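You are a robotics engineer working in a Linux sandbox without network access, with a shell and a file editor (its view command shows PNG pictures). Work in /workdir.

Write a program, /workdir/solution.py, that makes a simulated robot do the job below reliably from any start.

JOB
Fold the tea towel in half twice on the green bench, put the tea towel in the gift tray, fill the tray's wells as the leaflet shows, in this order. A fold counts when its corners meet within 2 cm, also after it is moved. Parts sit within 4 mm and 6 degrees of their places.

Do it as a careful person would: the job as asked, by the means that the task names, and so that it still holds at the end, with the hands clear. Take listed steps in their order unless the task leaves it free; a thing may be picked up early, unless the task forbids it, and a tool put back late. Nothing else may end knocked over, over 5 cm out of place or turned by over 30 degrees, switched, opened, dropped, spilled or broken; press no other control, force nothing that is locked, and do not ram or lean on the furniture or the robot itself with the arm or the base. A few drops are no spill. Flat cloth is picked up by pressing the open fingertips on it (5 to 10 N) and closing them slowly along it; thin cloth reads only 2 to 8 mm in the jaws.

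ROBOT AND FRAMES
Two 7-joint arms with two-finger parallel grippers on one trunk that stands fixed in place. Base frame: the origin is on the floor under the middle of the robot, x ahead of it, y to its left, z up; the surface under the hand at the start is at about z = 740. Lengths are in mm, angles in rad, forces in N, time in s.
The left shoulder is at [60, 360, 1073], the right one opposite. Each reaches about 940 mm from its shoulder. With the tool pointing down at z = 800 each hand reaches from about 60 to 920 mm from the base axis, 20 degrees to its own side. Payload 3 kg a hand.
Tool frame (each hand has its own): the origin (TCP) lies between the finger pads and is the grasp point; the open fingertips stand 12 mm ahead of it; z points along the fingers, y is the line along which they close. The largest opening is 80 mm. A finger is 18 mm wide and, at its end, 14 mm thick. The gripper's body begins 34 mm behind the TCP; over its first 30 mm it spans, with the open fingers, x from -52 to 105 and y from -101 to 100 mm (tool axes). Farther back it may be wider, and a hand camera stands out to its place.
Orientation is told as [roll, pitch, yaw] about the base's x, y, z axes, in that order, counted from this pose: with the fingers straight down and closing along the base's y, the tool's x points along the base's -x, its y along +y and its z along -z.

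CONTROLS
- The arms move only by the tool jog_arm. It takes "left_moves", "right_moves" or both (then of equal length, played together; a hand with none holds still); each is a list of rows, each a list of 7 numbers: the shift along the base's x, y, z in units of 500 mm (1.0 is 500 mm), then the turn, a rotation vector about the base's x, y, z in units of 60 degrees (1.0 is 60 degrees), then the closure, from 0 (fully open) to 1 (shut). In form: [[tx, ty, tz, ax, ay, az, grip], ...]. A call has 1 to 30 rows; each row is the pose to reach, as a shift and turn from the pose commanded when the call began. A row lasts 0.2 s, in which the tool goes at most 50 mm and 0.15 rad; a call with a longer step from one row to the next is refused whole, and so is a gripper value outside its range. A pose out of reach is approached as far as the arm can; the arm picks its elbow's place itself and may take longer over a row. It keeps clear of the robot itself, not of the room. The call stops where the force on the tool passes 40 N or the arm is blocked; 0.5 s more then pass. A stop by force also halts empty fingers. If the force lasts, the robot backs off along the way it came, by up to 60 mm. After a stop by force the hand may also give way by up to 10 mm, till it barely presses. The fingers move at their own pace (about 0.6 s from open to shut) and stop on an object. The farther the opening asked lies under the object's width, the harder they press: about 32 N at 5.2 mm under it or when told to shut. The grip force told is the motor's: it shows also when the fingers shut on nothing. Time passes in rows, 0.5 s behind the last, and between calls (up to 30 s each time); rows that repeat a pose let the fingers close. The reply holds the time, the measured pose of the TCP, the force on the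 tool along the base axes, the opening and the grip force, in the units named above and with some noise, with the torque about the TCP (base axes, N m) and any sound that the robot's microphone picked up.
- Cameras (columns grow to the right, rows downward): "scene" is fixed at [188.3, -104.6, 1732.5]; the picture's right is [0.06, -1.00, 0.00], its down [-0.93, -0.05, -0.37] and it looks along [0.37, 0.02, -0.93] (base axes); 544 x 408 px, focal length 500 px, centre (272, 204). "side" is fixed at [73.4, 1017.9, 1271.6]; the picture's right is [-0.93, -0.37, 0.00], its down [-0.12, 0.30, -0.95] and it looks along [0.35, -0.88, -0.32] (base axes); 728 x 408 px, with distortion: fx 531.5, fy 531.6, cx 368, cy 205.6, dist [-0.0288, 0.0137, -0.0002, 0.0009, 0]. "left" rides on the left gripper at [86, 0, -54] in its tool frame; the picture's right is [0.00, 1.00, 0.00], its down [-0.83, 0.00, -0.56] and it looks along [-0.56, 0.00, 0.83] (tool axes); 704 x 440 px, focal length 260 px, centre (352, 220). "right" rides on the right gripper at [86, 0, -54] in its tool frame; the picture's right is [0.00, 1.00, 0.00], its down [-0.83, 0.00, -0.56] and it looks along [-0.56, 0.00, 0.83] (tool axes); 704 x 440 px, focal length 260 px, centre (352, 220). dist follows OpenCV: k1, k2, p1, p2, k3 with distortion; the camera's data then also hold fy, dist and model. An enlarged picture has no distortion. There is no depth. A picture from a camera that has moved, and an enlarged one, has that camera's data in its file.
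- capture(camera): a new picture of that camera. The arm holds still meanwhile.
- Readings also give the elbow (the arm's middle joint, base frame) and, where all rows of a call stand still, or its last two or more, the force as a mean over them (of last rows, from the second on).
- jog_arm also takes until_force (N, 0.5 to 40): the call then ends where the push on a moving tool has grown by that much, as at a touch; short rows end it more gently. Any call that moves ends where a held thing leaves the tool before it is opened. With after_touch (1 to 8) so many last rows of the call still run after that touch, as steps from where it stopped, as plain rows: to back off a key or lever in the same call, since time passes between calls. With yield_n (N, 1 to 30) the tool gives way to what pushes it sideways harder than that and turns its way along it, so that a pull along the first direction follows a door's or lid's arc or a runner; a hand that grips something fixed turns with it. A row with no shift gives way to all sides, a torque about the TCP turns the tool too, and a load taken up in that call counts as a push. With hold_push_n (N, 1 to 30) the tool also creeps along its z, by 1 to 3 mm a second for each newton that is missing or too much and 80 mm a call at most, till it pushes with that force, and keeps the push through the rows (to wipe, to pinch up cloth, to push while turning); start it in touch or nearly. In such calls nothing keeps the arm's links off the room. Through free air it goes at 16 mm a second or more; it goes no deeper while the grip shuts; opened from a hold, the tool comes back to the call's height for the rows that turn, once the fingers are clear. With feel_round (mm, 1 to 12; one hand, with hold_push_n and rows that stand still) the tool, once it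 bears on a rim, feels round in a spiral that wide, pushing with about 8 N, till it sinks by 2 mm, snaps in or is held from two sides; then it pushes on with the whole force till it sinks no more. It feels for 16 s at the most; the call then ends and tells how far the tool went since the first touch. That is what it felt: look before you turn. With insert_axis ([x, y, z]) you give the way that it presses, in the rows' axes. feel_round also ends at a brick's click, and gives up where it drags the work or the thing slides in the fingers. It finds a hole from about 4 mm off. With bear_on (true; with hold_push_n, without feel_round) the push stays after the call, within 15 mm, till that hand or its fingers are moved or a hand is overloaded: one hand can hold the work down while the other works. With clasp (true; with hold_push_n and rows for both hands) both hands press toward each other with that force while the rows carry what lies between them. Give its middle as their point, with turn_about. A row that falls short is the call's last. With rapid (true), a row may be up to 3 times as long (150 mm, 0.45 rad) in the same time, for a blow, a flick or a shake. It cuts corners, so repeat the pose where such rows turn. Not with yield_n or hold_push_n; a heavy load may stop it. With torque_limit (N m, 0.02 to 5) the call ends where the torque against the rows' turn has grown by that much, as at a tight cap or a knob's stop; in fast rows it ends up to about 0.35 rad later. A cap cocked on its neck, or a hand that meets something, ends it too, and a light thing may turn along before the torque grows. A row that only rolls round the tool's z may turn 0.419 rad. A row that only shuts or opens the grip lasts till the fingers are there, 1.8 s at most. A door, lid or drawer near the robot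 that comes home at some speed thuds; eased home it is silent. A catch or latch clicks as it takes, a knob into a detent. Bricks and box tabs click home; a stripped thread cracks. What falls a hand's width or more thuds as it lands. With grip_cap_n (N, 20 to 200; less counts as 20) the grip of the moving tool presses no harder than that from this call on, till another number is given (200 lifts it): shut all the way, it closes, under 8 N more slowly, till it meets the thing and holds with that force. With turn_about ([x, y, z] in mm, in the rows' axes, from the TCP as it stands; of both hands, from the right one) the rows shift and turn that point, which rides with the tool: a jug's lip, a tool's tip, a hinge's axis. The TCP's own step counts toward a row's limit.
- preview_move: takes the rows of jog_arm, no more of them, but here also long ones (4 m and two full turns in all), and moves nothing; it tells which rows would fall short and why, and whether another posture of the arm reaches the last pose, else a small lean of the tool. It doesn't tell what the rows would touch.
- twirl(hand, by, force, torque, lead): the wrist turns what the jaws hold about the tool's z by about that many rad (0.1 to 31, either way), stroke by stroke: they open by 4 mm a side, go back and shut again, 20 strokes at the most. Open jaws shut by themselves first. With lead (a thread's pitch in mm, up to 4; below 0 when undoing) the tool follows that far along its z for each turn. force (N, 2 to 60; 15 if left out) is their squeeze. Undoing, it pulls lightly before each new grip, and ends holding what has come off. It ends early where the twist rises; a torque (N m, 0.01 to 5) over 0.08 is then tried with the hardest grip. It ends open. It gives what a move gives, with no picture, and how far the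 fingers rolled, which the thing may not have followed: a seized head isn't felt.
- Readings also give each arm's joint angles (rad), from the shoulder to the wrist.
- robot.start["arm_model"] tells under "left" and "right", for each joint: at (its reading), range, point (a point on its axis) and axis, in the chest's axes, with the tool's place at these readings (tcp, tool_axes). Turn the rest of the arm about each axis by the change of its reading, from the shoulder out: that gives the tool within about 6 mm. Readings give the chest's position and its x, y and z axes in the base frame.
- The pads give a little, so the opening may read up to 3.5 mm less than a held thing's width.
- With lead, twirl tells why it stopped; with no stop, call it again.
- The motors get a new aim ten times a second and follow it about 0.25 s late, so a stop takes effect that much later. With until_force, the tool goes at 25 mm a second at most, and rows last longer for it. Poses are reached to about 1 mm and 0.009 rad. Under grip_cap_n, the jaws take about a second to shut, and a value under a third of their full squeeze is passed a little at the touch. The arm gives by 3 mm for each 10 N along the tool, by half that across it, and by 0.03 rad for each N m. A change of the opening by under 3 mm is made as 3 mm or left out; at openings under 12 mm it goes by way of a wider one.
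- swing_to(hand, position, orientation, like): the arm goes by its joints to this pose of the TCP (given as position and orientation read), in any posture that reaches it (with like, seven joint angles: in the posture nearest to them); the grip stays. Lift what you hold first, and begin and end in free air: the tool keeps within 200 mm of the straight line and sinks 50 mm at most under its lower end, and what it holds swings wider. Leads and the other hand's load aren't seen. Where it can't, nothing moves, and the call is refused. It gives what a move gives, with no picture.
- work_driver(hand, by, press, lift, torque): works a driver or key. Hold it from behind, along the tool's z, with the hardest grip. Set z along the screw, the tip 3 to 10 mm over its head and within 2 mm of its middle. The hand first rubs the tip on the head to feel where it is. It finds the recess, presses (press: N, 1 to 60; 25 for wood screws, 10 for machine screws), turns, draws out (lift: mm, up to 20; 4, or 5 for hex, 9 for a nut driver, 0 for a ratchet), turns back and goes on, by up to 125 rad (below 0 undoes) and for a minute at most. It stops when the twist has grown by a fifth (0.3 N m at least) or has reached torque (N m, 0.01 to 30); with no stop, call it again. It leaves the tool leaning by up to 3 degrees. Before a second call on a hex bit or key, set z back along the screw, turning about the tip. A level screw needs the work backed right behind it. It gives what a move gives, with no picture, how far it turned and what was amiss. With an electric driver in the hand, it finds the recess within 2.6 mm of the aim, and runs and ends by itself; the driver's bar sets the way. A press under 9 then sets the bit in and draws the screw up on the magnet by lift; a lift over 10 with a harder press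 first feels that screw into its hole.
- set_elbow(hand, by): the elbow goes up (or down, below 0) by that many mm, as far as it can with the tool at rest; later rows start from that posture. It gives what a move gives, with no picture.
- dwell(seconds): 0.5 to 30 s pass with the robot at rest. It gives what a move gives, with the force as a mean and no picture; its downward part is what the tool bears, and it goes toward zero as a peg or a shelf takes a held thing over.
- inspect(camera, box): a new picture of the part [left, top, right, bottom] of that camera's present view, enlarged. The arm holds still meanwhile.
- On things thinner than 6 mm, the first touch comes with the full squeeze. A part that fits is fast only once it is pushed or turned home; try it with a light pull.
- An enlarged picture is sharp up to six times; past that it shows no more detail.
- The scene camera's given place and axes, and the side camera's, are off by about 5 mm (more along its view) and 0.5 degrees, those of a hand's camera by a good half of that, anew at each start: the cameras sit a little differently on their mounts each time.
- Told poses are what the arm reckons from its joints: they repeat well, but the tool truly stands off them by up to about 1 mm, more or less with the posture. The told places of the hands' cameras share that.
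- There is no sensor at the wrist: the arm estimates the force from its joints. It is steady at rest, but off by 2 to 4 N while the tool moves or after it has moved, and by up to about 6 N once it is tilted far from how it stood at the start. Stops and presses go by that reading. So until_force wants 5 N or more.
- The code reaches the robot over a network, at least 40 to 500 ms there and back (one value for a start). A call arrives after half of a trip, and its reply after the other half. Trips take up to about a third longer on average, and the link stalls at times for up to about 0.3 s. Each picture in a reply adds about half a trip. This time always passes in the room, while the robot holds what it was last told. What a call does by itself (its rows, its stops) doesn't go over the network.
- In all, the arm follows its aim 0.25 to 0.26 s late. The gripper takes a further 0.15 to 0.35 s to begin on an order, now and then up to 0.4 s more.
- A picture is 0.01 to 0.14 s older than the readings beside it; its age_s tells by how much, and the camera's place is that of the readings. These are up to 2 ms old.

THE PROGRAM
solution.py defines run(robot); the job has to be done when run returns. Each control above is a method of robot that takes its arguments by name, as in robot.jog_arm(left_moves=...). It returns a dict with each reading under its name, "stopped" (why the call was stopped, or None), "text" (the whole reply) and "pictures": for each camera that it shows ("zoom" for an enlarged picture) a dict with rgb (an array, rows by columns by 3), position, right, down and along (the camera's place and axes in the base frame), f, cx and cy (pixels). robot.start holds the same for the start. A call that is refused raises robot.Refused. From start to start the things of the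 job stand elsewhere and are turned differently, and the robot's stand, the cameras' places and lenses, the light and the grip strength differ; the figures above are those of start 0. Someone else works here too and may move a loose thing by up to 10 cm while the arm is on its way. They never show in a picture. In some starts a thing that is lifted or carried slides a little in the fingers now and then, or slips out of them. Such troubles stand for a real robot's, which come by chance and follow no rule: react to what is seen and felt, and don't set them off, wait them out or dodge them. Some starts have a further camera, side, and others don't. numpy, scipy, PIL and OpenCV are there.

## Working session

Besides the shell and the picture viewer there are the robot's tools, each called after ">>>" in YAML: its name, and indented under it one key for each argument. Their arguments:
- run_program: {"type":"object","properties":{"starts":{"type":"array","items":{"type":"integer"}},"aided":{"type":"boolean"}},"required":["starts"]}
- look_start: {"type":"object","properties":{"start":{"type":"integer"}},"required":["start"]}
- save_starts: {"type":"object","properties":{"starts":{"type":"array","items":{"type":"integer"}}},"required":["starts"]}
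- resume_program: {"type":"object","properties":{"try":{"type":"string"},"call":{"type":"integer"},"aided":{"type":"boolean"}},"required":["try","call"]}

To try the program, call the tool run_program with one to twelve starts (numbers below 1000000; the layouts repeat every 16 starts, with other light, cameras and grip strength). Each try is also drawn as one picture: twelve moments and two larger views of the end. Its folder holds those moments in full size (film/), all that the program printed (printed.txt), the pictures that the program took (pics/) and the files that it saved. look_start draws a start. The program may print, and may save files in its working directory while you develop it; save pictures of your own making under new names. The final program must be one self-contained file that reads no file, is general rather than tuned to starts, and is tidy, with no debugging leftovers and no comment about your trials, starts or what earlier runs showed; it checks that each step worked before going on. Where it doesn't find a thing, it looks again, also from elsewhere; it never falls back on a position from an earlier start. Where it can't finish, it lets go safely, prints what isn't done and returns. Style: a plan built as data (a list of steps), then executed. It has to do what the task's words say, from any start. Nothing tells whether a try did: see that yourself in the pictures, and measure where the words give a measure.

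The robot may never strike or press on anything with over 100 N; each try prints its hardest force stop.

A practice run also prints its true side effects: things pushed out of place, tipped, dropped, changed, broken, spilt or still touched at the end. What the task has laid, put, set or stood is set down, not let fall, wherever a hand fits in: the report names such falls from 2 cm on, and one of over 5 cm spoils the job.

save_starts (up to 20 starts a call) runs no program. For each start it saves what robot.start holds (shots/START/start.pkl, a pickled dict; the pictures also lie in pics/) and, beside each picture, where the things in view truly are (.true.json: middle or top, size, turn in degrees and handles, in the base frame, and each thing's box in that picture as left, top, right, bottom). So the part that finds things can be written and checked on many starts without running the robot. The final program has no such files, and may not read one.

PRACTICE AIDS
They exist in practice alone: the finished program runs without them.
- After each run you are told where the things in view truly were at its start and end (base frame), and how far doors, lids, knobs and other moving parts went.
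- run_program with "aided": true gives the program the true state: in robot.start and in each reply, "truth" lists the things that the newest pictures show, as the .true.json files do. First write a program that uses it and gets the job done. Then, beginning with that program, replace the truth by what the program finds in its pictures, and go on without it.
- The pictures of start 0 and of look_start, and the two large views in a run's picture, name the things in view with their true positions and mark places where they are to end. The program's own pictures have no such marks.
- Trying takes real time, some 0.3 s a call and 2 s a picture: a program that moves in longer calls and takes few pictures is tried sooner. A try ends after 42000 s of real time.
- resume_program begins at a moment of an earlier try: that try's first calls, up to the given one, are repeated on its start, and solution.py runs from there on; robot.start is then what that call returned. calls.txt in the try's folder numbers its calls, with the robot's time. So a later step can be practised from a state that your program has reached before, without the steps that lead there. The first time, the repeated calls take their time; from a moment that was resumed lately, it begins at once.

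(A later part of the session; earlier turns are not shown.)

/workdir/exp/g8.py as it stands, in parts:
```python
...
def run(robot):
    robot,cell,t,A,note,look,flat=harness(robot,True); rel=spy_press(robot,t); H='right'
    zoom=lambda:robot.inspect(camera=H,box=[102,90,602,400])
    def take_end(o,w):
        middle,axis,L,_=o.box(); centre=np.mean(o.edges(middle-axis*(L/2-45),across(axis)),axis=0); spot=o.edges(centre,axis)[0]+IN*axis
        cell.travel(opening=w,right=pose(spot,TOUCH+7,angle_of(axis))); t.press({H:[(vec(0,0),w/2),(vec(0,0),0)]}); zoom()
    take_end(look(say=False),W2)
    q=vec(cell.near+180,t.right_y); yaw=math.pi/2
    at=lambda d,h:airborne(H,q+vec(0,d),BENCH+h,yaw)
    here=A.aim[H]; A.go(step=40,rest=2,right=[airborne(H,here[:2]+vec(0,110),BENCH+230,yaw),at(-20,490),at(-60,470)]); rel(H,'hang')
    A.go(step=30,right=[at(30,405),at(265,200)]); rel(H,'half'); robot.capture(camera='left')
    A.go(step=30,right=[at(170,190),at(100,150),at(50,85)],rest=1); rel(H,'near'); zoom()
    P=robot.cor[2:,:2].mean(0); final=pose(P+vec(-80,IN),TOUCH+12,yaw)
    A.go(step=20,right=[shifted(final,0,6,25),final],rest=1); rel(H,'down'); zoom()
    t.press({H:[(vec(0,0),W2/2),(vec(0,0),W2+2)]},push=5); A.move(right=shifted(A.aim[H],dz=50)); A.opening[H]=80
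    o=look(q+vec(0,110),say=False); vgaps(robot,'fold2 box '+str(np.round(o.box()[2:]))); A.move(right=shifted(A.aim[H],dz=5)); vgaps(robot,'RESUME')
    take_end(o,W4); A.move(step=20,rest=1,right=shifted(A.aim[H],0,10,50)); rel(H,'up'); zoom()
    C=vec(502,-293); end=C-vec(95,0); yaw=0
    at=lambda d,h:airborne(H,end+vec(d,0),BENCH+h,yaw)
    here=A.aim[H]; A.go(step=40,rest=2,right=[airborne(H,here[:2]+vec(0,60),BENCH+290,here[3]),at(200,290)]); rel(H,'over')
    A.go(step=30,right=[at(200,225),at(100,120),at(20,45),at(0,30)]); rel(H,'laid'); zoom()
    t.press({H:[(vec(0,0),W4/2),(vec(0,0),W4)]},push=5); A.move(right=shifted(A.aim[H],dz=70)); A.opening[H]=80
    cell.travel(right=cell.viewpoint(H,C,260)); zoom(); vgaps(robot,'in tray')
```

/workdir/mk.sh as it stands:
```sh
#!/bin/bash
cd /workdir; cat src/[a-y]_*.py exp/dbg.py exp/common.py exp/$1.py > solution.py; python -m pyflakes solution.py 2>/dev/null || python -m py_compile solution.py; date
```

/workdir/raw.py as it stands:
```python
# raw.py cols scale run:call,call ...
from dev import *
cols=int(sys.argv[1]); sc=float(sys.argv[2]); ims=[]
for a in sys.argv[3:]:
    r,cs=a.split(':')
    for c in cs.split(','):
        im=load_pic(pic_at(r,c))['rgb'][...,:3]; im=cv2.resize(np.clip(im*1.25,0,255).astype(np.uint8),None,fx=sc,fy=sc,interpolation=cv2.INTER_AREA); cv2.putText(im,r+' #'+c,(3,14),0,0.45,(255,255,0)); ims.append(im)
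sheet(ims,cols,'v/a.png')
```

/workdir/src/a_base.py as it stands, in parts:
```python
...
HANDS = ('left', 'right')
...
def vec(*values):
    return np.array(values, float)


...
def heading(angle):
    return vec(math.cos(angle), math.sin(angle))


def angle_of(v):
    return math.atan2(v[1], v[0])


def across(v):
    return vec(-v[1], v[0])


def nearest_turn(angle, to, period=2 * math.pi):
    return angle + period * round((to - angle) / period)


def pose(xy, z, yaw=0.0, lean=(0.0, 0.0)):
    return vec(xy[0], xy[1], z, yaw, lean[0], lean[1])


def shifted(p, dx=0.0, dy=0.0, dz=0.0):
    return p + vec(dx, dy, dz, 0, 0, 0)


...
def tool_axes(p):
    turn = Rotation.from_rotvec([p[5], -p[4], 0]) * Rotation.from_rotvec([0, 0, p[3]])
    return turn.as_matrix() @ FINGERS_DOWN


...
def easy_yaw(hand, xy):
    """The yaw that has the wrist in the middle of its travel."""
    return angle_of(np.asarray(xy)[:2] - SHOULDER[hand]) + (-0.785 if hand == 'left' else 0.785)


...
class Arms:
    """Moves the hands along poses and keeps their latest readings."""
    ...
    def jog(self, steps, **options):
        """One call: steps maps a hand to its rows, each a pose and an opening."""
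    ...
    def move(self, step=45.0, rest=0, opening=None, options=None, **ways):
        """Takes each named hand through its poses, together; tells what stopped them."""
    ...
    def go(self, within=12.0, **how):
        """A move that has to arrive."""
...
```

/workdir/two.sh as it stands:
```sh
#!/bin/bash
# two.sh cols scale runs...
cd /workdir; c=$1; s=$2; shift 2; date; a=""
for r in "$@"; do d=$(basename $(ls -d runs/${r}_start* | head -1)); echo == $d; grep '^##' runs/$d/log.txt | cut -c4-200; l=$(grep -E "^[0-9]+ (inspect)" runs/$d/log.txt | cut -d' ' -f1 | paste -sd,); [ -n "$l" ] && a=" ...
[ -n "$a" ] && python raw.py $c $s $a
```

```bash
cd /workdir; sed -i "s/    take_end(look(say=False),W2)/    A.opening['right']=80; take_end(look(say=False),W2)/" exp/g8.py; ./mk.sh g8
```

```text
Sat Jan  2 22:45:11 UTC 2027
```

>>> resume_program:
  try: "034_start22"
  call: 149
  aided: true

```text
start 22: the program ran to its end; ended at 416 s after 29 calls; force stops 0; side effects: none; picture: runs/043_start22/film.png
truly, at the start (base frame, mm): tea towel middle [489.0, 156.0, 758.0], its own corners [[401.0, 120.0, 741.0], [460.0, 44.0, 741.0], [519.0, 269.0, 741.0], [532.0, 320.0, 741.0]], 28% lying open; green bench top [695.0, -50.0, 740.0], turned 90.0 degrees; gift tray top [500.0, -293.0, 744.0], turned 90.0 degrees; copper cup middle [791.0, -47.0, 770.0], turned 67.0 degrees; copper cup middle [595.0, -81.0, 770.0], turned 21.0 degrees; tea tin middle [729.0, -365.0, 775.0], turned -179.0 degrees; pocket flask middle [743.0, -196.0, 820.0], turned 31.0 degrees; gift tray middle [500.0, -330.0, 757.0], turned -90.0 degrees
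truly, at the end (base frame, mm): tea towel middle [496.0, -284.0, 757.0], its own corners [[386.0, -287.0, 764.0], [401.0, -324.0, 745.0], [404.0, -344.0, 746.0], [391.0, -314.0, 745.0]], 21% lying open; green bench top [695.0, -50.0, 740.0], turned 90.0 degrees; gift tray top [500.0, -293.0, 744.0], turned 90.0 degrees; copper cup middle [791.0, -47.0, 770.0], turned 67.0 degrees; copper cup middle [595.0, -81.0, 770.0], turned 21.0 degrees; tea tin middle [729.0, -365.0, 775.0], turned -179.0 degrees; pocket flask middle [743.0, -196.0, 820.0], turned 31.0 degrees; gift tray middle [500.0, -330.0, 757.0], turned -90.0 degrees
```

```bash
cd /workdir; ./two.sh 3 0.7 043
```

```text
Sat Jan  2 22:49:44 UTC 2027
== 043_start22
#4 press [9.5] 4.4 s moved [[-24, 0, 0], [-26, 0, 2], [0, -2, 1], [1, -2, 0]] top 760.0
#6 hang w6.2 max 385 [[0, -27, -60], [31, -25, -38], [77, 17, -409], [58, 2, -421]] top 1213.0
#7 half w6.2 max 284 [[5, -11, -65], [32, -17, -40], [66, -238, -186], [32, -254, -196]] top 944.0
#9 near w6.2 max 66 [[4, -26, -62], [27, -16, -53], [69, -23, -74], [35, -39, -82]] top 828.0
#11 down w6.2 max 65 [[35, -18, -20], [35, -14, 8], [96, -14, -14], [62, -30, -22]] top 779.0
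#13 press [66.1] 2.5 s moved [[2, 1, -1], [42, 0, -25], [4, 2, -1], [5, 2, 0]] top 778.0
#16 fold2 box [237. 175.] max 64 at [550.0, 80.0, 744.0] rel [[-34, 0, -1], [8, 4, -1], [30, 6, 4], [-3, -12, -3]] top 781.0
#17 RESUME max 64 at [550.0, 80.0, 744.0] rel [[-34, 0, -1], [8, 4, -1], [30, 6, 4], [-3, -12, -3]] top 781.0
#19 press [8.7] 4.9 s moved [[-6, -4, 26], [-31, 3, -1], [-29, -4, -7], [-24, 3, 0]] top 786.0
#21 up w8.7 max 76 [[1, -16, 14], [13, -4, -24], [9, -6, -61], [6, -18, -29]] top 831.0
#23 over w7.8 max 68 [[-16, -1, 12], [-4, -12, -26], [-14, -17, -54], [-16, -7, -29]] top 1055.0
#24 laid w7.8 max 59 [[-17, -1, 12], [-4, -15, -22], [-3, -45, -24], [-15, -14, -25]] top 798.0
#26 press [71.7] 2.4 s moved [[-3, 8, -18], [0, -15, -3], [1, -5, 0], [0, -6, 0]] top 792.0
#29 in tray max 62 at [396.0, -317.0, 750.0] rel [[-10, 30, 14], [6, -7, -5], [8, -27, -4], [-4, 3, -5]] top 794.0
```

View /workdir/v/a.png

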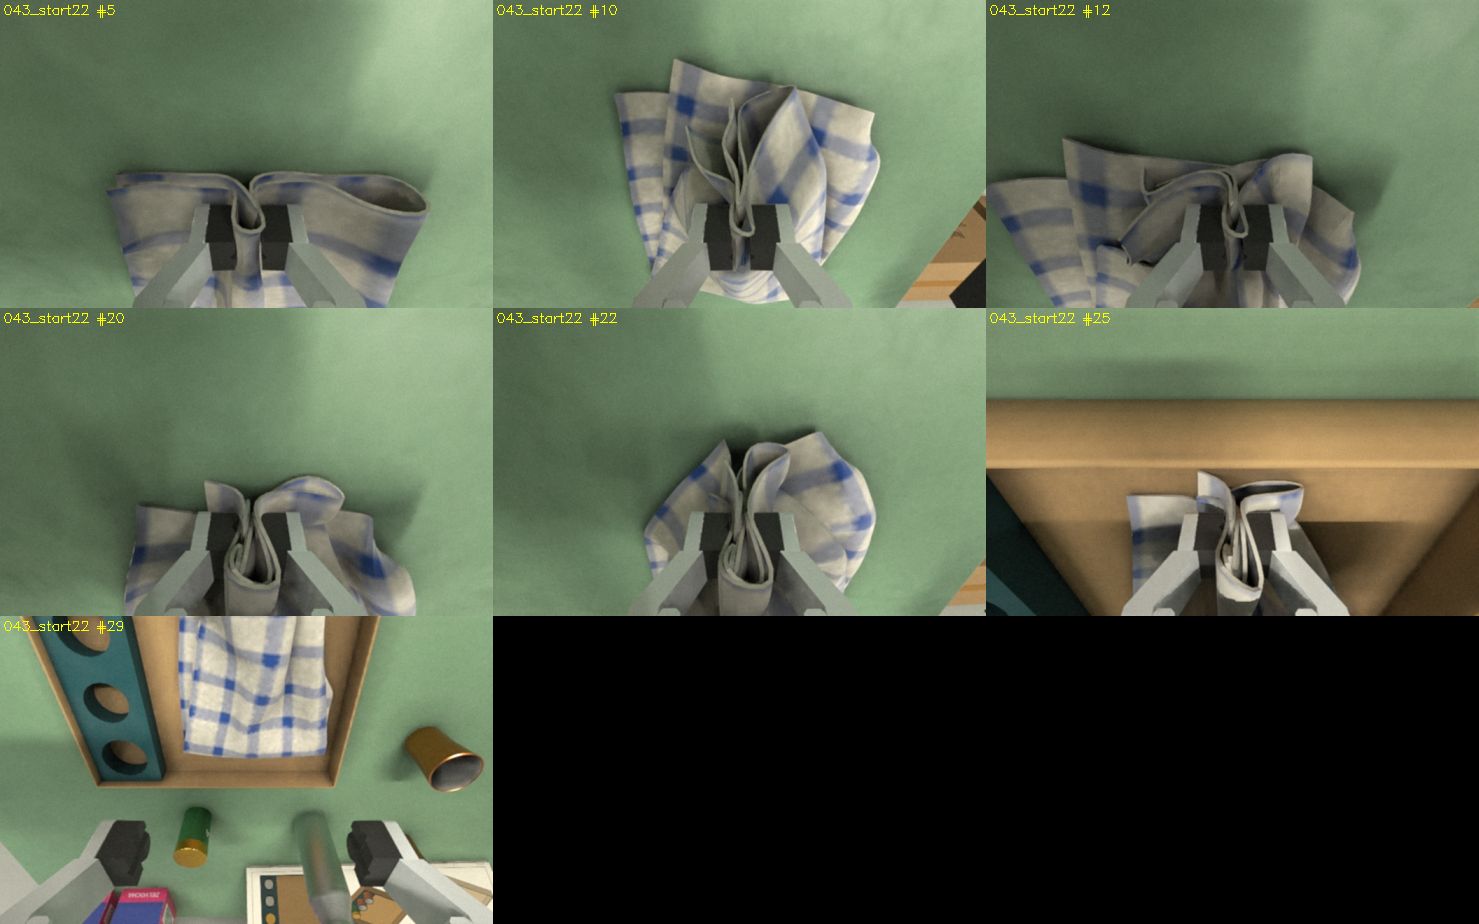

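View /workdir/runs/043_start22/film.png

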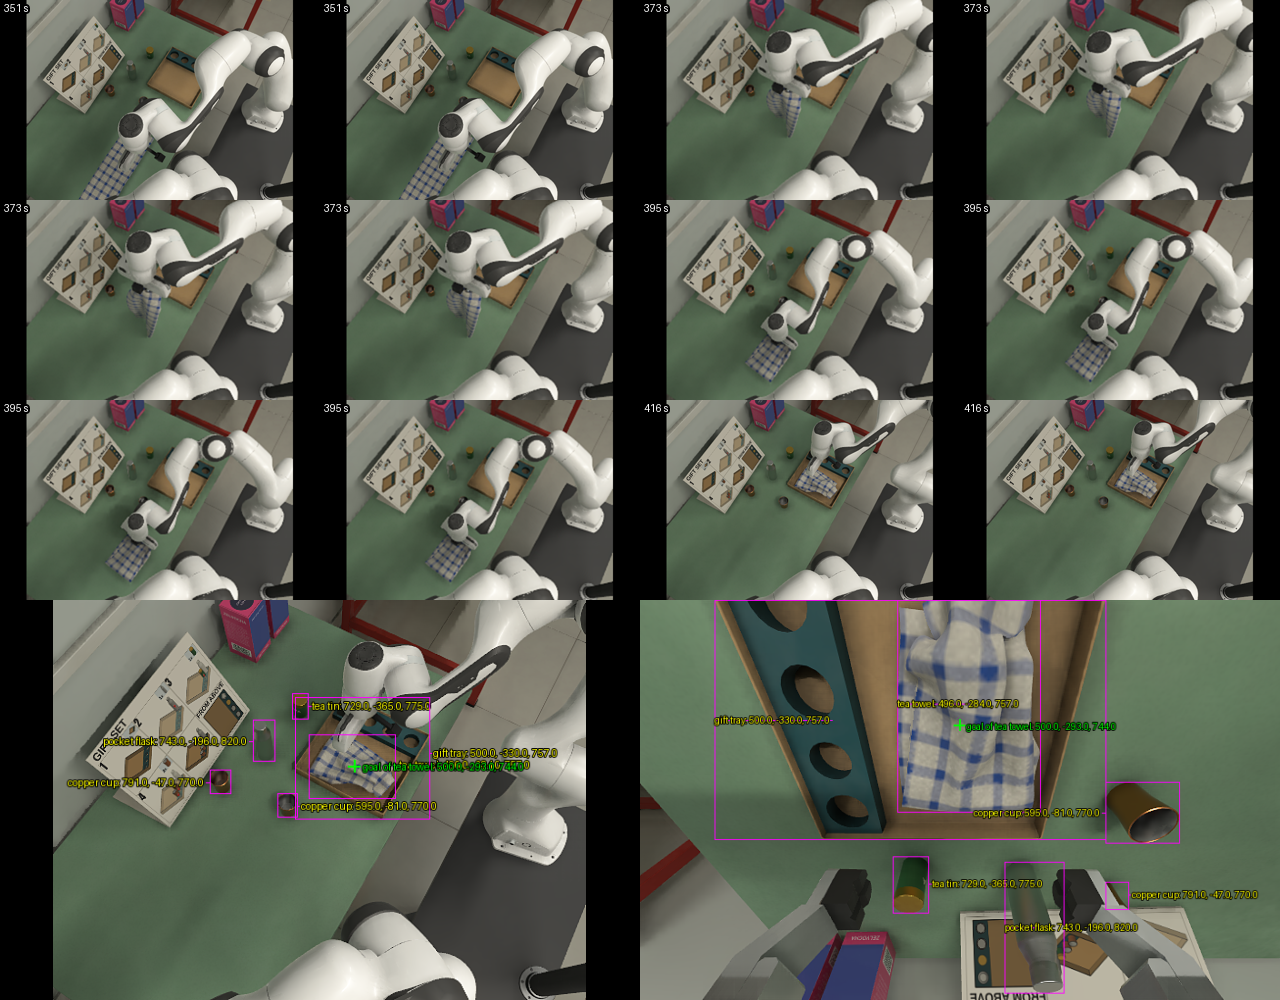

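```bash
cd /workdir; grep -l preview exp/*.py; for f in $(grep -l preview exp/*.py); do echo "== $f"; grep -n -B3 -A6 preview $f | cut -c1-260 | head -60; done; ls exp; cat kin.py | head -60
```

```text
exp/t3.py
== exp/t3.py
10-            for yaw in (1.57,0,-1.57,-3.1):
11-                s=A.aim['left']; ps=[s+(pose((460,y),z,yaw,(-lean,0))-s)*f for f in (.25,.5,.75,1)]+[pose((460-15*i,y),z,yaw,(-lean,0)) for i in range(1,23)]
12-                rows=[[*map(float,(p[:3]-s[:3])/500),*map(float,Rotation.from_matrix(tool_axes(p)@tool_axes(s).T).as_rotvec()/(math.pi/3)),0.] for p in ps]
13:                t=robot.preview_move(left_moves=rows)['text']
14-                if first: print(t[:600]); first=False
15-                m=re.search(r'rows? (\d+)',t)
16-                out.append(f"{ps[int(m.group(1))-1][0]:.0f}{'b' if 'body' in t else ''}" if m else '-')
17-            print(y,lean,z,out)
common.py
dbg.py
e1.py
e10.py
e11.py
e12.py
e13.py
e14.py
e2.py
e3.py
e4.py
e5.py
e6.py
e7.py
e8.py
e9.py
f1.py
f2.py
f3.py
g1.py
g2.py
g3.py
g4.py
g5.py
g6.py
g7.py
g8.py
lib.py
p1.py
s1.py
s2.py
t1.py
t2.py
t3.py
t4.py
import numpy as np, pickle
from scipy.spatial.transform import Rotation as Rot
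R0=np.diag([-1.,1.,-1.])
def rpy(r=0,p=0,y=0): return Rot.from_euler('xyz',[r,p,y]).as_matrix()@R0
D=pickle.load(open('/workdir/shots/0/start.pkl','rb'))
class Arm:
    def __init__(s,h):
        m=D['arm_model'][h]; s.at=np.array(m['at']); s.rng=np.array(m['range']); s.P=np.array(m['point'])+[0,0,1073]; s.A=np.array(m['axis']); s.A/=np.linalg.norm(s.A,axis=1)[:,None]
        s.tcp=np.array(m['tcp'])+[0,0,1073]; s.R=np.array(m['tool_axes']).T
    def fk(s,q):
        R=np.eye(3); t=np.zeros(3); P=[];A=[]
        for i in range(7):
            P.append(R@s.P[i]+t); A.append(R@s.A[i])
            Q=Rot.from_rotvec(s.A[i]*(q[i]-s.at[i])).as_matrix()
            t=t+R@(s.P[i]-Q@s.P[i]); R=R@Q
        return R@s.tcp+t,R@s.R,np.array(P),np.array(A)
    def ik(s,p,R,q=None,n=80):
        q=s.at.copy() if q is None else q.copy()
        for it in range(n):
            t,Rt,P,A=s.fk(q)
            e=np.r_[(p-t)/300,Rot.from_matrix(R@Rt.T).as_rotvec()]
            if np.linalg.norm(e)<2e-3: return q,True
            J=np.vstack([np.cross(A,t-P).T/300,A.T])
            e=e*min(1,0.4/np.linalg.norm(e))
            q=np.clip(q+J.T@np.linalg.solve(J@J.T+1e-3*np.eye(6),e),s.rng[:,0]+.02,s.rng[:,1]-.02)
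        return q,False
if __name__=='__main__':
    a=Arm('right')
    for z in (755,900,1100,1250,1350,1400,1450):
        out=[]
        for tilt in (0,0.35,0.6,0.9,1.57):
            best=None;lo=None
            for r in range(200,1000,20):
                q,ok=a.ik(np.array([60+r,-360,z]),rpy(0,-tilt,0))
                if ok: best=r; lo=lo or r
            out.append((tilt,lo,best))
        print(z,out)
```

```bash
cd /workdir; cat > exp/h1.py <<'E'
import re
def run(robot):
    A=Arms(robot); first=True
    def rows(h,ps):
        s=A.aim[h]; return [[*map(float,(p[:3]-s[:3])/500),*map(float,Rotation.from_matrix(tool_axes(p)@tool_axes(s).T).as_rotvec()/(math.pi/3)),0.5] for p in ps]
    A.go(left=pose((480,400),1000),right=pose((480,-200),1000))
    for c in ((500,100),(600,0)):
      for ang in (90,60,30,0,120,150):
        out=[]
        for cam,lean in (('out',0),('out',0.2),('out',0.35),('side',0),('side',0.3),('in',0.6)):
            d=heading(math.radians(ang)); way={}; seps=np.arange(400,79,-15)
            for h,sg in (('left',1),('right',-1)):
                o=sg*d; easy=easy_yaw(h,c)
                yaw={'out':nearest_turn(angle_of(-o),easy),'in':nearest_turn(angle_of(o),easy),'side':nearest_turn(angle_of(across(o)),easy,math.pi)}[cam]
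                P=lambda s,z=756:pose(vec(*c)+o*s/2,z,yaw,-o*lean); s=A.aim[h]
                way[h+'_moves']=rows(h,[s+(P(400,900)-s)*f for f in (.25,.5,.75,1)]+[P(x) for x in seps])
            try: t=robot.preview_move(**way)['text']
            except robot.Refused as e: out.append('R'); print(e); continue
            if first: print(t[:900]); first=False
            m=[int(x) for x in re.findall(r'rows? (\d+)',t)]
            out.append(f"{cam}{lean}:"+('ok' if not m else (f"{seps[min(m)-5]}" if min(m)>4 else 'pre')+('A' if 'other arm' in t else '?')))
        print(c,ang,' '.join(out))
E
./mk.sh h1
```

```text
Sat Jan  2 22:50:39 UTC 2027
```

>>> run_program:
  starts: [22]
  aided: true

```text
start 22: the program ran to its end; ended at 12 s after 73 calls; force stops 0; side effects: none; picture: runs/044_start22/film.png
truly, at the start (base frame, mm): tea towel middle [489.0, 156.0, 758.0], its own corners [[401.0, 120.0, 741.0], [460.0, 44.0, 741.0], [519.0, 269.0, 741.0], [532.0, 320.0, 741.0]], 28% lying open; green bench top [695.0, -50.0, 740.0], turned 90.0 degrees; gift tray top [500.0, -293.0, 744.0], turned 90.0 degrees; copper cup middle [791.0, -47.0, 770.0], turned 67.0 degrees; copper cup middle [595.0, -81.0, 770.0], turned 21.0 degrees; tea tin middle [729.0, -365.0, 775.0], turned -179.0 degrees; pocket flask middle [743.0, -196.0, 820.0], turned 31.0 degrees; gift tray middle [500.0, -330.0, 757.0], turned -90.0 degrees
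truly, at the end (base frame, mm): tea towel middle [489.0, 156.0, 758.0], its own corners [[401.0, 120.0, 741.0], [460.0, 44.0, 741.0], [519.0, 269.0, 741.0], [532.0, 320.0, 741.0]], 28% lying open; green bench top [695.0, -50.0, 740.0], turned 90.0 degrees; gift tray top [500.0, -293.0, 744.0], turned 90.0 degrees; copper cup middle [791.0, -47.0, 770.0], turned 67.0 degrees; copper cup middle [595.0, -81.0, 770.0], turned 21.0 degrees; tea tin middle [729.0, -365.0, 775.0], turned -179.0 degrees; pocket flask middle [743.0, -196.0, 820.0], turned 31.0 degrees; gift tray middle [500.0, -330.0, 757.0], turned -90.0 degrees
every row is in reach
(500, 100) 90 out0:ok out0.2:ok out0.35:ok side0:ok side0.3:ok in0.6:pre?
(500, 100) 60 out0:ok out0.2:ok out0.35:ok side0:ok side0.3:ok in0.6:ok
(500, 100) 30 out0:85A out0.2:ok out0.35:ok side0:85A side0.3:ok in0.6:ok
(500, 100) 0 out0:ok out0.2:100A out0.35:ok side0:ok side0.3:ok in0.6:pre?
(500, 100) 120 out0:ok out0.2:ok out0.35:ok side0:ok side0.3:ok in0.6:pre?
(500, 100) 150 out0:145A out0.2:ok out0.35:pre? side0:160A side0.3:100A in0.6:pre?
(600, 0) 90 out0:ok out0.2:ok out0.35:ok side0:ok side0.3:ok in0.6:ok
(600, 0) 60 out0:ok out0.2:ok out0.35:ok side0:ok side0.3:ok in0.6:ok
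(600, 0) 30 out0:85A out0.2:ok out0.35:pre? side0:85A side0.3:ok in0.6:pre?
(600, 0) 0 out0:pre? out0.2:preA out0.35:pre? side0:pre? side0.3:preA in0.6:pre?
(600, 0) 120 out0:ok out0.2:ok out0.35:ok side0:ok side0.3:ok in0.6:pre?
(600, 0) 150 out0:ok out0.2:ok out0.35:400? side0:190A side0.3:ok in0.6:pre?
```

```bash
cd /workdir; cat runs/044_start22/printed.txt | cut -c1-900
```

```text
every row is in reach
(500, 100) 90 out0:ok out0.2:ok out0.35:ok side0:ok side0.3:ok in0.6:pre?
(500, 100) 60 out0:ok out0.2:ok out0.35:ok side0:ok side0.3:ok in0.6:ok
(500, 100) 30 out0:85A out0.2:ok out0.35:ok side0:85A side0.3:ok in0.6:ok
(500, 100) 0 out0:ok out0.2:100A out0.35:ok side0:ok side0.3:ok in0.6:pre?
(500, 100) 120 out0:ok out0.2:ok out0.35:ok side0:ok side0.3:ok in0.6:pre?
(500, 100) 150 out0:145A out0.2:ok out0.35:pre? side0:160A side0.3:100A in0.6:pre?
(600, 0) 90 out0:ok out0.2:ok out0.35:ok side0:ok side0.3:ok in0.6:ok
(600, 0) 60 out0:ok out0.2:ok out0.35:ok side0:ok side0.3:ok in0.6:ok
(600, 0) 30 out0:85A out0.2:ok out0.35:pre? side0:85A side0.3:ok in0.6:pre?
(600, 0) 0 out0:pre? out0.2:preA out0.35:pre? side0:pre? side0.3:preA in0.6:pre?
(600, 0) 120 out0:ok out0.2:ok out0.35:ok side0:ok side0.3:ok in0.6:pre?
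(600, 0) 150 out0:ok out0.2:ok out0.35:400? side0:190A side0.3:ok in0.6:pre?
```

```bash
cd /workdir; cat > exp/h1.py <<'E'
import re
def run(robot):
    A=Arms(robot); first=True
    def rows(h,ps):
        s=A.aim[h]; return [[*map(float,(p[:3]-s[:3])/500),*map(float,Rotation.from_matrix(tool_axes(p)@tool_axes(s).T).as_rotvec()/(math.pi/3)),0.5] for p in ps]
    A.go(left=pose((480,560),1000,-0.8),right=pose((480,-100),1000),opening=40)
    c=vec(520,60); Z=850
    for ang in (90,45,0,135):
        out=[]
        for cam,lean in (('out',0),('out',0.2),('out',0.35),('side',0.3)):
            d=heading(math.radians(ang)); way={}; seps=np.arange(400,79,-15); P={}
            for h,sg in (('left',1),('right',-1)):
                o=sg*d; easy=easy_yaw(h,c)
                yaw={'out':nearest_turn(angle_of(-o),easy),'in':nearest_turn(angle_of(o),easy),'side':nearest_turn(angle_of(across(o)),easy,math.pi)}[cam]
                P[h]=lambda s,z=Z,yaw=yaw,o=o:pose(c+d*s,z,yaw,-o*lean)
            r=A.move(right=P['right'](0)); s=A.aim['left']
            ps=[s+(P['left'](400,950)-s)*f for f in (.25,.5,.75,1)]+[P['left'](x) for x in seps]
            t=robot.preview_move(left_moves=rows('left',ps))['text']
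            m=[int(x) for x in re.findall(r'row (\d+)[^;]*?other arm',t)]
            print(ang,cam,lean,r,seps[min(m)-5] if m and min(m)>4 else m,t[:200].replace('\n',' '))
E
./mk.sh h1
```

```text
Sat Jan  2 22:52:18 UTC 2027
```

>>> run_program:
  starts: [22]
  aided: true

```text
start 22: the program ran to its end; ended at 37 s after 33 calls; force stops 0; side effects: none; picture: runs/045_start22/film.png
truly, at the start (base frame, mm): tea towel middle [489.0, 156.0, 758.0], its own corners [[401.0, 120.0, 741.0], [460.0, 44.0, 741.0], [519.0, 269.0, 741.0], [532.0, 320.0, 741.0]], 28% lying open; green bench top [695.0, -50.0, 740.0], turned 90.0 degrees; gift tray top [500.0, -293.0, 744.0], turned 90.0 degrees; copper cup middle [791.0, -47.0, 770.0], turned 67.0 degrees; copper cup middle [595.0, -81.0, 770.0], turned 21.0 degrees; tea tin middle [729.0, -365.0, 775.0], turned -179.0 degrees; pocket flask middle [743.0, -196.0, 820.0], turned 31.0 degrees; gift tray middle [500.0, -330.0, 757.0], turned -90.0 degrees
truly, at the end (base frame, mm): tea towel middle [489.0, 156.0, 758.0], its own corners [[401.0, 120.0, 741.0], [460.0, 44.0, 741.0], [519.0, 269.0, 741.0], [532.0, 320.0, 741.0]], 28% lying open; green bench top [695.0, -50.0, 740.0], turned 90.0 degrees; gift tray top [500.0, -293.0, 744.0], turned 90.0 degrees; copper cup middle [791.0, -47.0, 770.0], turned 67.0 degrees; copper cup middle [595.0, -81.0, 770.0], turned 21.0 degrees; tea tin middle [729.0, -365.0, 775.0], turned -179.0 degrees; pocket flask middle [743.0, -196.0, 820.0], turned 31.0 degrees; gift tray middle [500.0, -330.0, 757.0], turned -90.0 degrees; gift leaflet middle [949.0, -79.0, 873.0], turned -87.0 degrees
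90 out 0 None 85 left hand would fall short: row 26 (row 26: the arm would meet the other arm; short by 7.0 mm and 0.0 rad; no clear posture reaches the last pose from here; it does with the tool turned by [0.0, 0.262
90 out 0.2 None [] every row is in reach
90 out 0.35 None [] every row is in reach
90 side 0.3 None [] every row is in reach
45 out 0 None 85 left hand would fall short: row 26 (row 26: the arm would meet the other arm; short by 8.0 mm and 0.0 rad; no clear posture reaches the last pose from here; it does with the tool turned by [-0.192, -0
45 out 0.2 None [] every row is in reach
45 out 0.35 None [] every row is in reach
45 side 0.3 None [] every row is in reach
0 out 0 None [] left hand would fall short: row 4, 5, 6, 7, 8, 9, 10, 11, 12, 17, 18, 19, 20, 21, 22, 23, 24, 25, 26 (row 4: the arm is stretched; short by 129.0 mm and 0.454 rad; no clear posture reaches the last po
0 out 0.2 None [] left hand would fall short: row 4, 5, 6, 7, 8, 9, 10, 11, 12, 13, 14, 21, 25, 26 (row 4: the arm is stretched; short by 169.0 mm and 0.576 rad; no clear posture reaches the last pose from here; it doe
0 out 0.35 None [] left hand would fall short: row 3, 4, 5, 6, 7, 8, 9, 10, 11, 12, 13, 14, 15, 16, 17 (row 3: the arm is stretched; short by 30.0 mm and 0.105 rad; another posture of the arm reaches the last pose)
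0 side 0.3 None [] left hand would fall short: row 3, 4, 5, 6, 7, 8, 9, 10, 11, 12, 13, 14, 15, 16 (row 3: the arm is stretched; short by 20.0 mm and 0.017 rad; another posture of the arm reaches the last pose)
135 out 0 None [] left hand would fall short: row 4, 5, 6, 7, 8, 9, 10, 11, 12, 13, 14, 15, 16, 17, 18, 19, 20, 21, 22, 23, 24, 25, 26 (row 4: the arm would meet the robot's body; short by 81.0 mm and 0.0 rad; no clear
135 out 0.2 None [] left hand would fall short: row 3, 4, 5, 6, 7, 8, 9, 10, 11, 12, 13, 14, 15, 16, 23, 24, 25, 26 (row 3: joint 2, 4 at its end (1 is at the shoulder); short by 10.0 mm and 0.0 rad; another posture of t
135 out 0.35 None [] left hand would fall short: row 3, 4, 5, 6, 7, 8, 9, 10, 11, 12, 13, 14, 15, 16, 17, 18, 19, 26 (row 3: joint 2, 4 at its end (1 is at the shoulder); short by 21.0 mm and 0.017 rad; another posture of
135 side 0.3 None [] left hand would fall short: row 3, 4, 5, 6, 7, 8, 9, 10, 11, 12, 13, 14, 15, 16, 17, 18, 25, 26 (row 3: joint 2, 4 at its end (1 is at the shoulder); short by 18.0 mm and 0.087 rad; another posture of
```

```bash
cd /workdir; cat > exp/h1.py <<'E'
import re
def run(robot):
    A=Arms(robot); jog=A.jog; msgs=[]
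    def j(s,**k):
        r=jog(s,**k); t=A.reading['text']
        if 'out of reach' in t: msgs.append(' '.join(re.findall(r'(left|right) hand out of reach',t))+' '+' '.join(re.findall(r'row \d+: ([^;]*); short by (\d+)',t)[0]))
        if r: msgs.append(r)
        return r
    A.jog=j
    A.go(left=pose((480,300),1030,-1.57),right=pose((480,0),1030,1.57),opening=64)
    for c in ((430,200),(520,190),(560,145),(620,150),(560,0)):
      c=vec(*c)
      for lean in (0.1,0.25):
        def P(ang,z,sep=120):
            d=heading(math.radians(ang)); a=math.radians(ang)
            return dict(left=pose(c+d*sep/2,z,a-math.pi,-d*lean),right=pose(c-d*sep/2,z,a,d*lean))
        for angs in ((45,30,15,0),(135,150,165,180)):
            A.move(**P(90,1000,160)); out=[]
            for ang in angs:
                msgs.clear(); A.move(**P(ang,1000)); m1=list(msgs); msgs.clear()
                if not m1 or 'stretched' in m1[0]: A.move(**{h:[P(ang,800)[h],P(ang,950)[h]] for h in HANDS})
                out.append(f'{ang}:{m1[:1] or ""}{msgs[:1] or "" if m1 or msgs else "ok"}')
                if m1 and msgs or (m1 and 'stretched' not in m1[0]): break
            print(c,lean,*out)
E
./mk.sh h1
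```

```text
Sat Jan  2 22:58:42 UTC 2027
```

>>> run_program:
  starts: [22]
  aided: true

```text
start 22: the program ran to its end; ended at 148 s after 80 calls; force stops 4, the hardest at 52 N; side effects: none; picture: runs/046_start22/film.png
truly, at the start (base frame, mm): tea towel middle [489.0, 156.0, 758.0], its own corners [[401.0, 120.0, 741.0], [460.0, 44.0, 741.0], [519.0, 269.0, 741.0], [532.0, 320.0, 741.0]], 28% lying open; green bench top [695.0, -50.0, 740.0], turned 90.0 degrees; gift tray top [500.0, -293.0, 744.0], turned 90.0 degrees; copper cup middle [791.0, -47.0, 770.0], turned 67.0 degrees; copper cup middle [595.0, -81.0, 770.0], turned 21.0 degrees; tea tin middle [729.0, -365.0, 775.0], turned -179.0 degrees; pocket flask middle [743.0, -196.0, 820.0], turned 31.0 degrees; gift tray middle [500.0, -330.0, 757.0], turned -90.0 degrees
truly, at the end (base frame, mm): tea towel middle [489.0, 156.0, 758.0], its own corners [[401.0, 120.0, 741.0], [460.0, 44.0, 741.0], [519.0, 269.0, 741.0], [532.0, 320.0, 741.0]], 28% lying open; green bench top [695.0, -50.0, 740.0], turned 90.0 degrees; gift tray top [500.0, -293.0, 744.0], turned 90.0 degrees; copper cup middle [791.0, -47.0, 770.0], turned 67.0 degrees; copper cup middle [597.0, -85.0, 770.0], turned 22.0 degrees; tea tin middle [729.0, -365.0, 775.0], turned -179.0 degrees; pocket flask middle [743.0, -196.0, 820.0], turned 31.0 degrees; gift leaflet middle [949.0, -79.0, 873.0], turned -87.0 degrees; gift tray middle [500.0, -330.0, 757.0], turned -90.0 degrees
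[430. 200.] 0.1 45:ok 30:ok 15:ok 0:['left right the arm would meet the other arm 10']
[430. 200.] 0.1 135:ok 150:ok 165:['left the arm would meet the other arm 9']
[430. 200.] 0.25 45:ok 30:ok 15:ok 0:ok
[430. 200.] 0.25 135:['right the arm would meet the other arm 3']
[520. 190.] 0.1 45:['right the arm would meet the other arm 17']
[520. 190.] 0.1 135:['right the arm would meet the other arm 10']
[520. 190.] 0.25 45:['right the arm would meet the other arm 19']
[520. 190.] 0.25 135:['right the arm would meet the other arm 10']
[560. 145.] 0.1 45:['right the arm would meet the other arm 30']
[560. 145.] 0.1 135:['right the arm would meet the other arm 11']
[560. 145.] 0.25 45:['right the arm would meet the other arm 29']
[560. 145.] 0.25 135:['right the arm would meet the other arm 12']
[620. 150.] 0.1 45:['right the arm would meet the other arm 40']
[620. 150.] 0.1 135:['right the arm would meet the other arm 9']
[620. 150.] 0.25 45:['right the arm would meet the other arm 19']
[620. 150.] 0.25 135:['stopped in row 12 (right hand): the force on the tool passed its limit at 42 N (the readings are from after the stop) (hand on the other arm); the commanded pose is now the measured one']
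[560.   0.] 0.1 45:ok 30:ok 15:ok 0:['left right the arm would meet the other arm 10']
[560.   0.] 0.1 135:['stopped in row 7 (right hand): the force on the tool passed its limit at 47 N (the readings are from after the stop); the commanded pose is now the measured one'] 150:['left the arm would meet the other arm 25']
[560.   0.] 0.25 45:ok 30:ok 15:ok 0:ok
[560.   0.] 0.25 135:['stopped in row 7 (right hand): the force on the tool passed its limit at 44 N (the readings are from after the stop); the commanded pose is now the measured one'] 150:['stopped in row 6 (right hand): the force on the tool passed its limit at 52 N (the readings are from after the stop); the commanded pose is now the measured one'] 165:ok 180:ok
```

View /workdir/runs/046_start22/film.png

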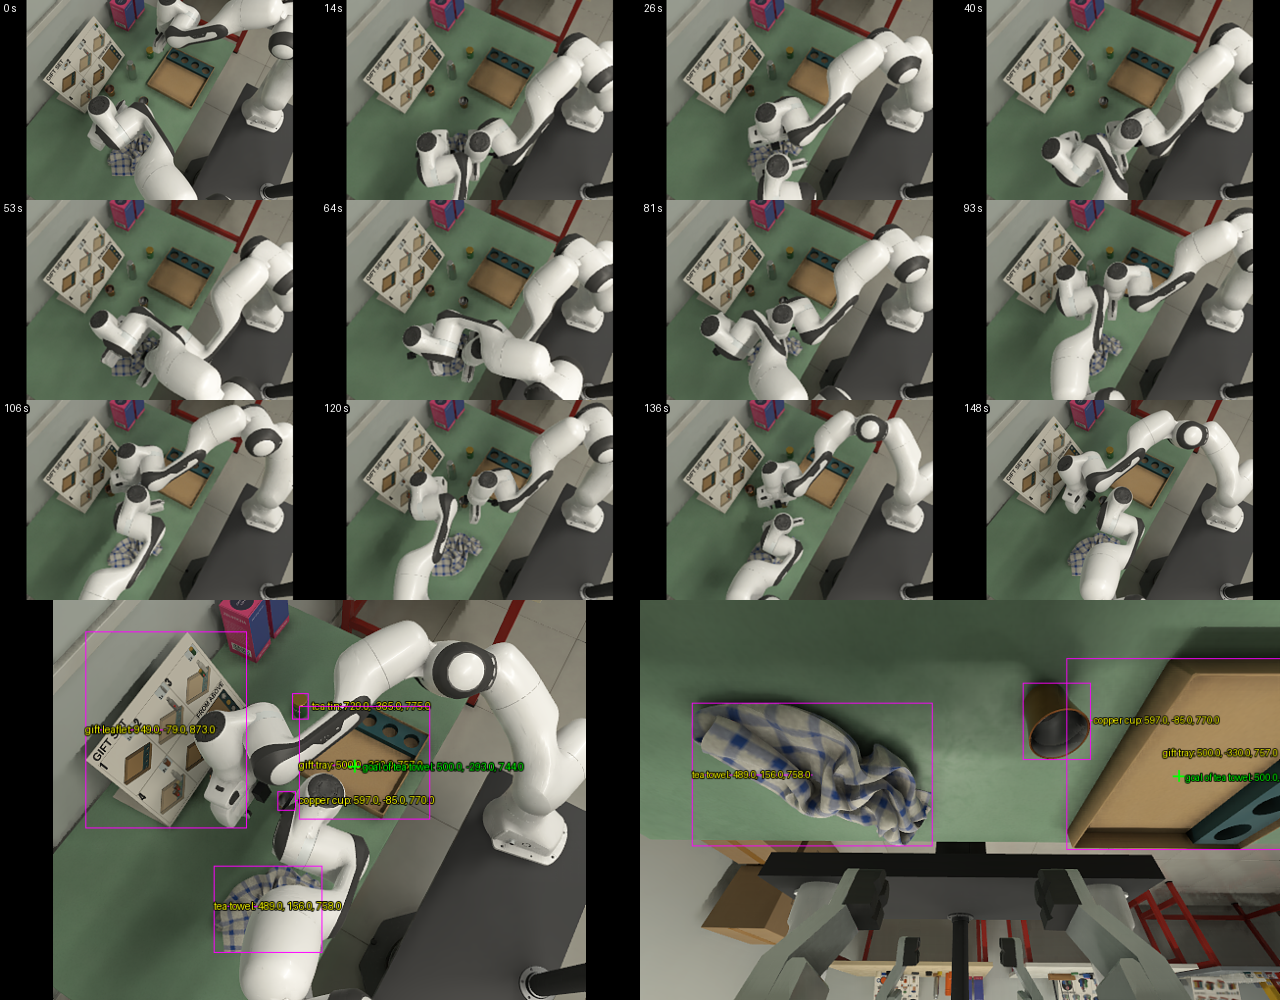

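```bash
cd /workdir; ls runs/046_start22; sed -n 1,45p runs/046_start22/calls.txt | cut -c1-250; python -c "
import pickle,numpy as np
D=pickle.load(open('shots/0/start.pkl','rb'))
for h in ('left','right'):
  m=D['arm_model'][h]
  for k in m: print(h,k,np.round(m[k],2).tolist())
"
```

```text
calls.txt
film
film.png
pics
printed.txt
solution.py
1 3.0 s jog_arm
2 4.2 s jog_arm
3 7.3 s jog_arm
4 9.7 s jog_arm
5 11.7 s jog_arm
6 14.1 s jog_arm
7 16.4 s jog_arm
8 18.8 s jog_arm
9 20.5 s jog_arm
10 23.6 s jog_arm
11 25.9 s jog_arm
12 28.3 s jog_arm
13 29.6 s jog_arm
14 33.8 s jog_arm
15 35.2 s jog_arm
16 38.0 s jog_arm
17 40.0 s jog_arm
18 42.4 s jog_arm
19 43.6 s jog_arm
20 46.0 s jog_arm
21 47.6 s jog_arm
22 50.8 s jog_arm
23 53.0 s jog_arm
24 56.1 s jog_arm
25 57.8 s jog_arm
26 58.6 s jog_arm
27 59.4 s jog_arm
28 60.4 s jog_arm
29 61.2 s jog_arm
30 62.0 s jog_arm
31 62.9 s jog_arm
32 63.7 s jog_arm
33 64.5 s jog_arm
34 65.4 s jog_arm
35 66.2 s jog_arm
36 67.2 s jog_arm
37 68.0 s jog_arm
38 68.9 s jog_arm
39 69.7 s jog_arm
40 70.5 s jog_arm
41 71.3 s jog_arm
42 72.2 s jog_arm
43 73.0 s jog_arm
44 73.8 s jog_arm
45 74.6 s jog_arm
left at [0.4, -0.09, 0.09, 2.14, 0.01, 1.09, 0.49]
left range [[-2.86, 2.86], [-1.73, 1.73], [-2.86, 2.86], [0.1, 3.04], [-2.86, 2.86], [-0.58, 3.12], [-3.65, 2.08]]
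left point [[60.0, 360.0, 0.0], [60.0, 360.0, 0.0], [34.0, 371.0, 314.7], [106.4, 332.0, 322.1], [440.0, 153.8, 216.3], [440.0, 153.8, 216.3], [517.8, 112.6, 109.3]]
left axis [[0.0, 0.0, -1.0], [0.39, 0.92, 0.0], [0.08, -0.03, -1.0], [0.47, 0.88, 0.01], [-0.78, 0.42, 0.47], [0.47, 0.88, 0.0], [-0.0, -0.0, 1.0]]Traceback (most recent call last):
  File "<string>", line 6, in <module>
    for k in m: print(h,k,np.round(m[k],2).tolist())
                          ~~~~~~~~^^^^^^^^
    return _wrapfunc(a, 'round', decimals=decimals, out=out)
    return _wrapit(obj, method, *args, **kwds)
    result = getattr(arr, method)(*args, **kwds)
numpy._core._exceptions._UFuncOutputCastingError: Cannot cast ufunc 'multiply' output from dtype('float64') to dtype('bool') with casting rule 'same_kind'
```

```bash
cd /workdir; ls shots | tr '\n' ' '; ls shots/0 shots/0/pics 2>/dev/null | head -20; python - <<'E'
import json,glob,numpy as np
for s in range(16):
    T={}
    for f in glob.glob(f'shots/{s}/**/*.true.json',recursive=True):
        d=json.load(open(f)); d=d if isinstance(d,list) else d.get('things',d)
        for t in d:
            p=t.get('centre') or t.get('top'); T[(t['name'],tuple(np.round(p)))]=t
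    b=[t for (n,_),t in T.items() if n=='green bench'][0]; X0=b['top'][0]-365; by=b['top'][1]
    print(s,X0,by,' '.join(f"{n.split()[-1]}({p[0]-X0:.0f},{p[1]-by:.0f})" for (n,p),t in T.items() if n not in('green bench','gift tray')))
print([t for (n,_),t in T.items() if 'leaflet' in n])
E
```

```text
0 1 10 11 12 13 14 15 2 3 4 5 6 7 8 9 shots/0:
pics
start.pkl

shots/0/pics:
000_left.json
000_left.png
000_left.true.json
000_right.json
000_right.png
000_right.true.json
000_scene.json
000_scene.png
000_scene.true.json
000_side.json
000_side.png
000_side.true.json
0 330.0 -50.0 towel(168,216) cup(430,-243) cup(377,-45) tin(399,-160) flask(410,-368)
1 330.0 50.0 towel(252,177) cup(386,-339) cup(361,-75) tin(392,-162) flask(283,11)
2 430.0 50.0 towel(236,198) cup(376,-136) cup(347,35) tin(361,-232) flask(477,-316)
3 430.0 0.0 towel(140,185) cup(496,-311) cup(264,-3) tin(397,-456) flask(411,-196)
4 230.0 50.0 towel(193,156) cup(425,-214) cup(408,-38) tin(258,-57) flask(436,-340) box(660,-440) leaflet(612,-112) box(660,-550)
5 380.0 0.0 towel(250,260) cup(288,50) cup(368,-81) tin(426,41) flask(422,-286)
6 330.0 -50.0 towel(159,206) cup(461,3) cup(265,-31) tin(399,-315) flask(413,-146)
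7 280.0 100.0 towel(271,245) cup(376,-119) cup(219,-32) tin(400,-227) flask(367,-330) box(660,-440) leaflet(591,-29) box(660,-550)
8 380.0 0.0 towel(209,253) cup(281,-60) cup(378,-225) tin(425,-10) flask(398,-418)
9 430.0 -100.0 towel(188,142) cup(373,-102) cup(303,-13) tin(453,-405) flask(375,-339)
10 280.0 100.0 towel(162,211) cup(430,-124) cup(423,-232) tin(218,-45) flask(261,52) leaflet(591,-100) box(660,-440)
11 430.0 -50.0 towel(176,275) cup(327,26) cup(466,-345) tin(367,-157) flask(368,-275) leaflet(527,27)
12 280.0 0.0 towel(134,227) cup(436,-53) cup(428,-138) tin(450,-265) flask(339,-82) leaflet(620,-50) box(660,-440)
13 330.0 -50.0 towel(205,214) cup(228,-2) cup(334,-57) tin(413,-313) flask(391,-159) leaflet(587,-144)
14 380.0 100.0 towel(157,259) cup(235,-27) cup(414,-61) tin(376,-154) flask(394,-417)
15 330.0 100.0 towel(276,240) cup(374,-174) cup(332,-66) tin(425,-394) flask(395,-318)
[]
```

```bash
cd /workdir; cat > exp/h1.py <<'E'
import re
def run(robot):
    A=Arms(robot); jog=A.jog; msgs=[]
    def j(s,**k):
        r=jog(s,**k); t=A.reading['text']
        if 'out of reach' in t: msgs.append(' '.join(re.findall(r'(left|right) hand out of reach',t))+' '+' '.join(re.findall(r'row \d+: ([^;]*); short by (\d+)',t)[0]))
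        if r: msgs.append(r[:60])
        return r
    A.jog=j
    def rows(h,ps):
        s=A.aim[h]; return [[*map(float,(p[:3]-s[:3])/500),*map(float,Rotation.from_matrix(tool_axes(p)@tool_axes(s).T).as_rotvec()/(math.pi/3)),0.5] for p in ps]
    def margin(d):
        t=robot.preview_move(left_moves=rows('left',[shifted(A.aim['left'],*(d*5*i)) for i in range(1,21)]))['text']
        m=[int(x) for x in re.findall(r'row (\d+)',t)]
        return 5*min(m) if m else 100
    el=lambda:[np.round(A.reading[h+'_elbow']).astype(int).tolist() for h in HANDS]
    A.go(left=pose((480,300),1030,-1.57),right=pose((480,0),1030,1.57),opening=64); print(el())
    for ang,lean in ((20,0.2),(20,0.3),(0,0.3)):
      for c in ((600,30),(600,160),(550,215),(480,215),(480,80)):
        c=vec(*c)
        def P(ang,z,sep=120):
            d=heading(math.radians(ang)); a=math.radians(ang)
            return dict(left=pose(c+d*sep/2,z,a-math.pi,-d*lean),right=pose(c-d*sep/2,z,a,d*lean))
        msgs.clear(); A.move(**P(45,980,170)); A.move(**P(ang,980)); hi=margin(vec(0,-1)),margin(vec(-1,0)); A.move(**P(ang,800)); lo=margin(vec(0,-1)),margin(vec(-1,0))
        print(ang,lean,c,'hi',hi,'lo',lo,el(),msgs[:2]); A.move(**P(ang,880))
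E
./mk.sh h1
```

```text
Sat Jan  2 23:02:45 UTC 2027
```

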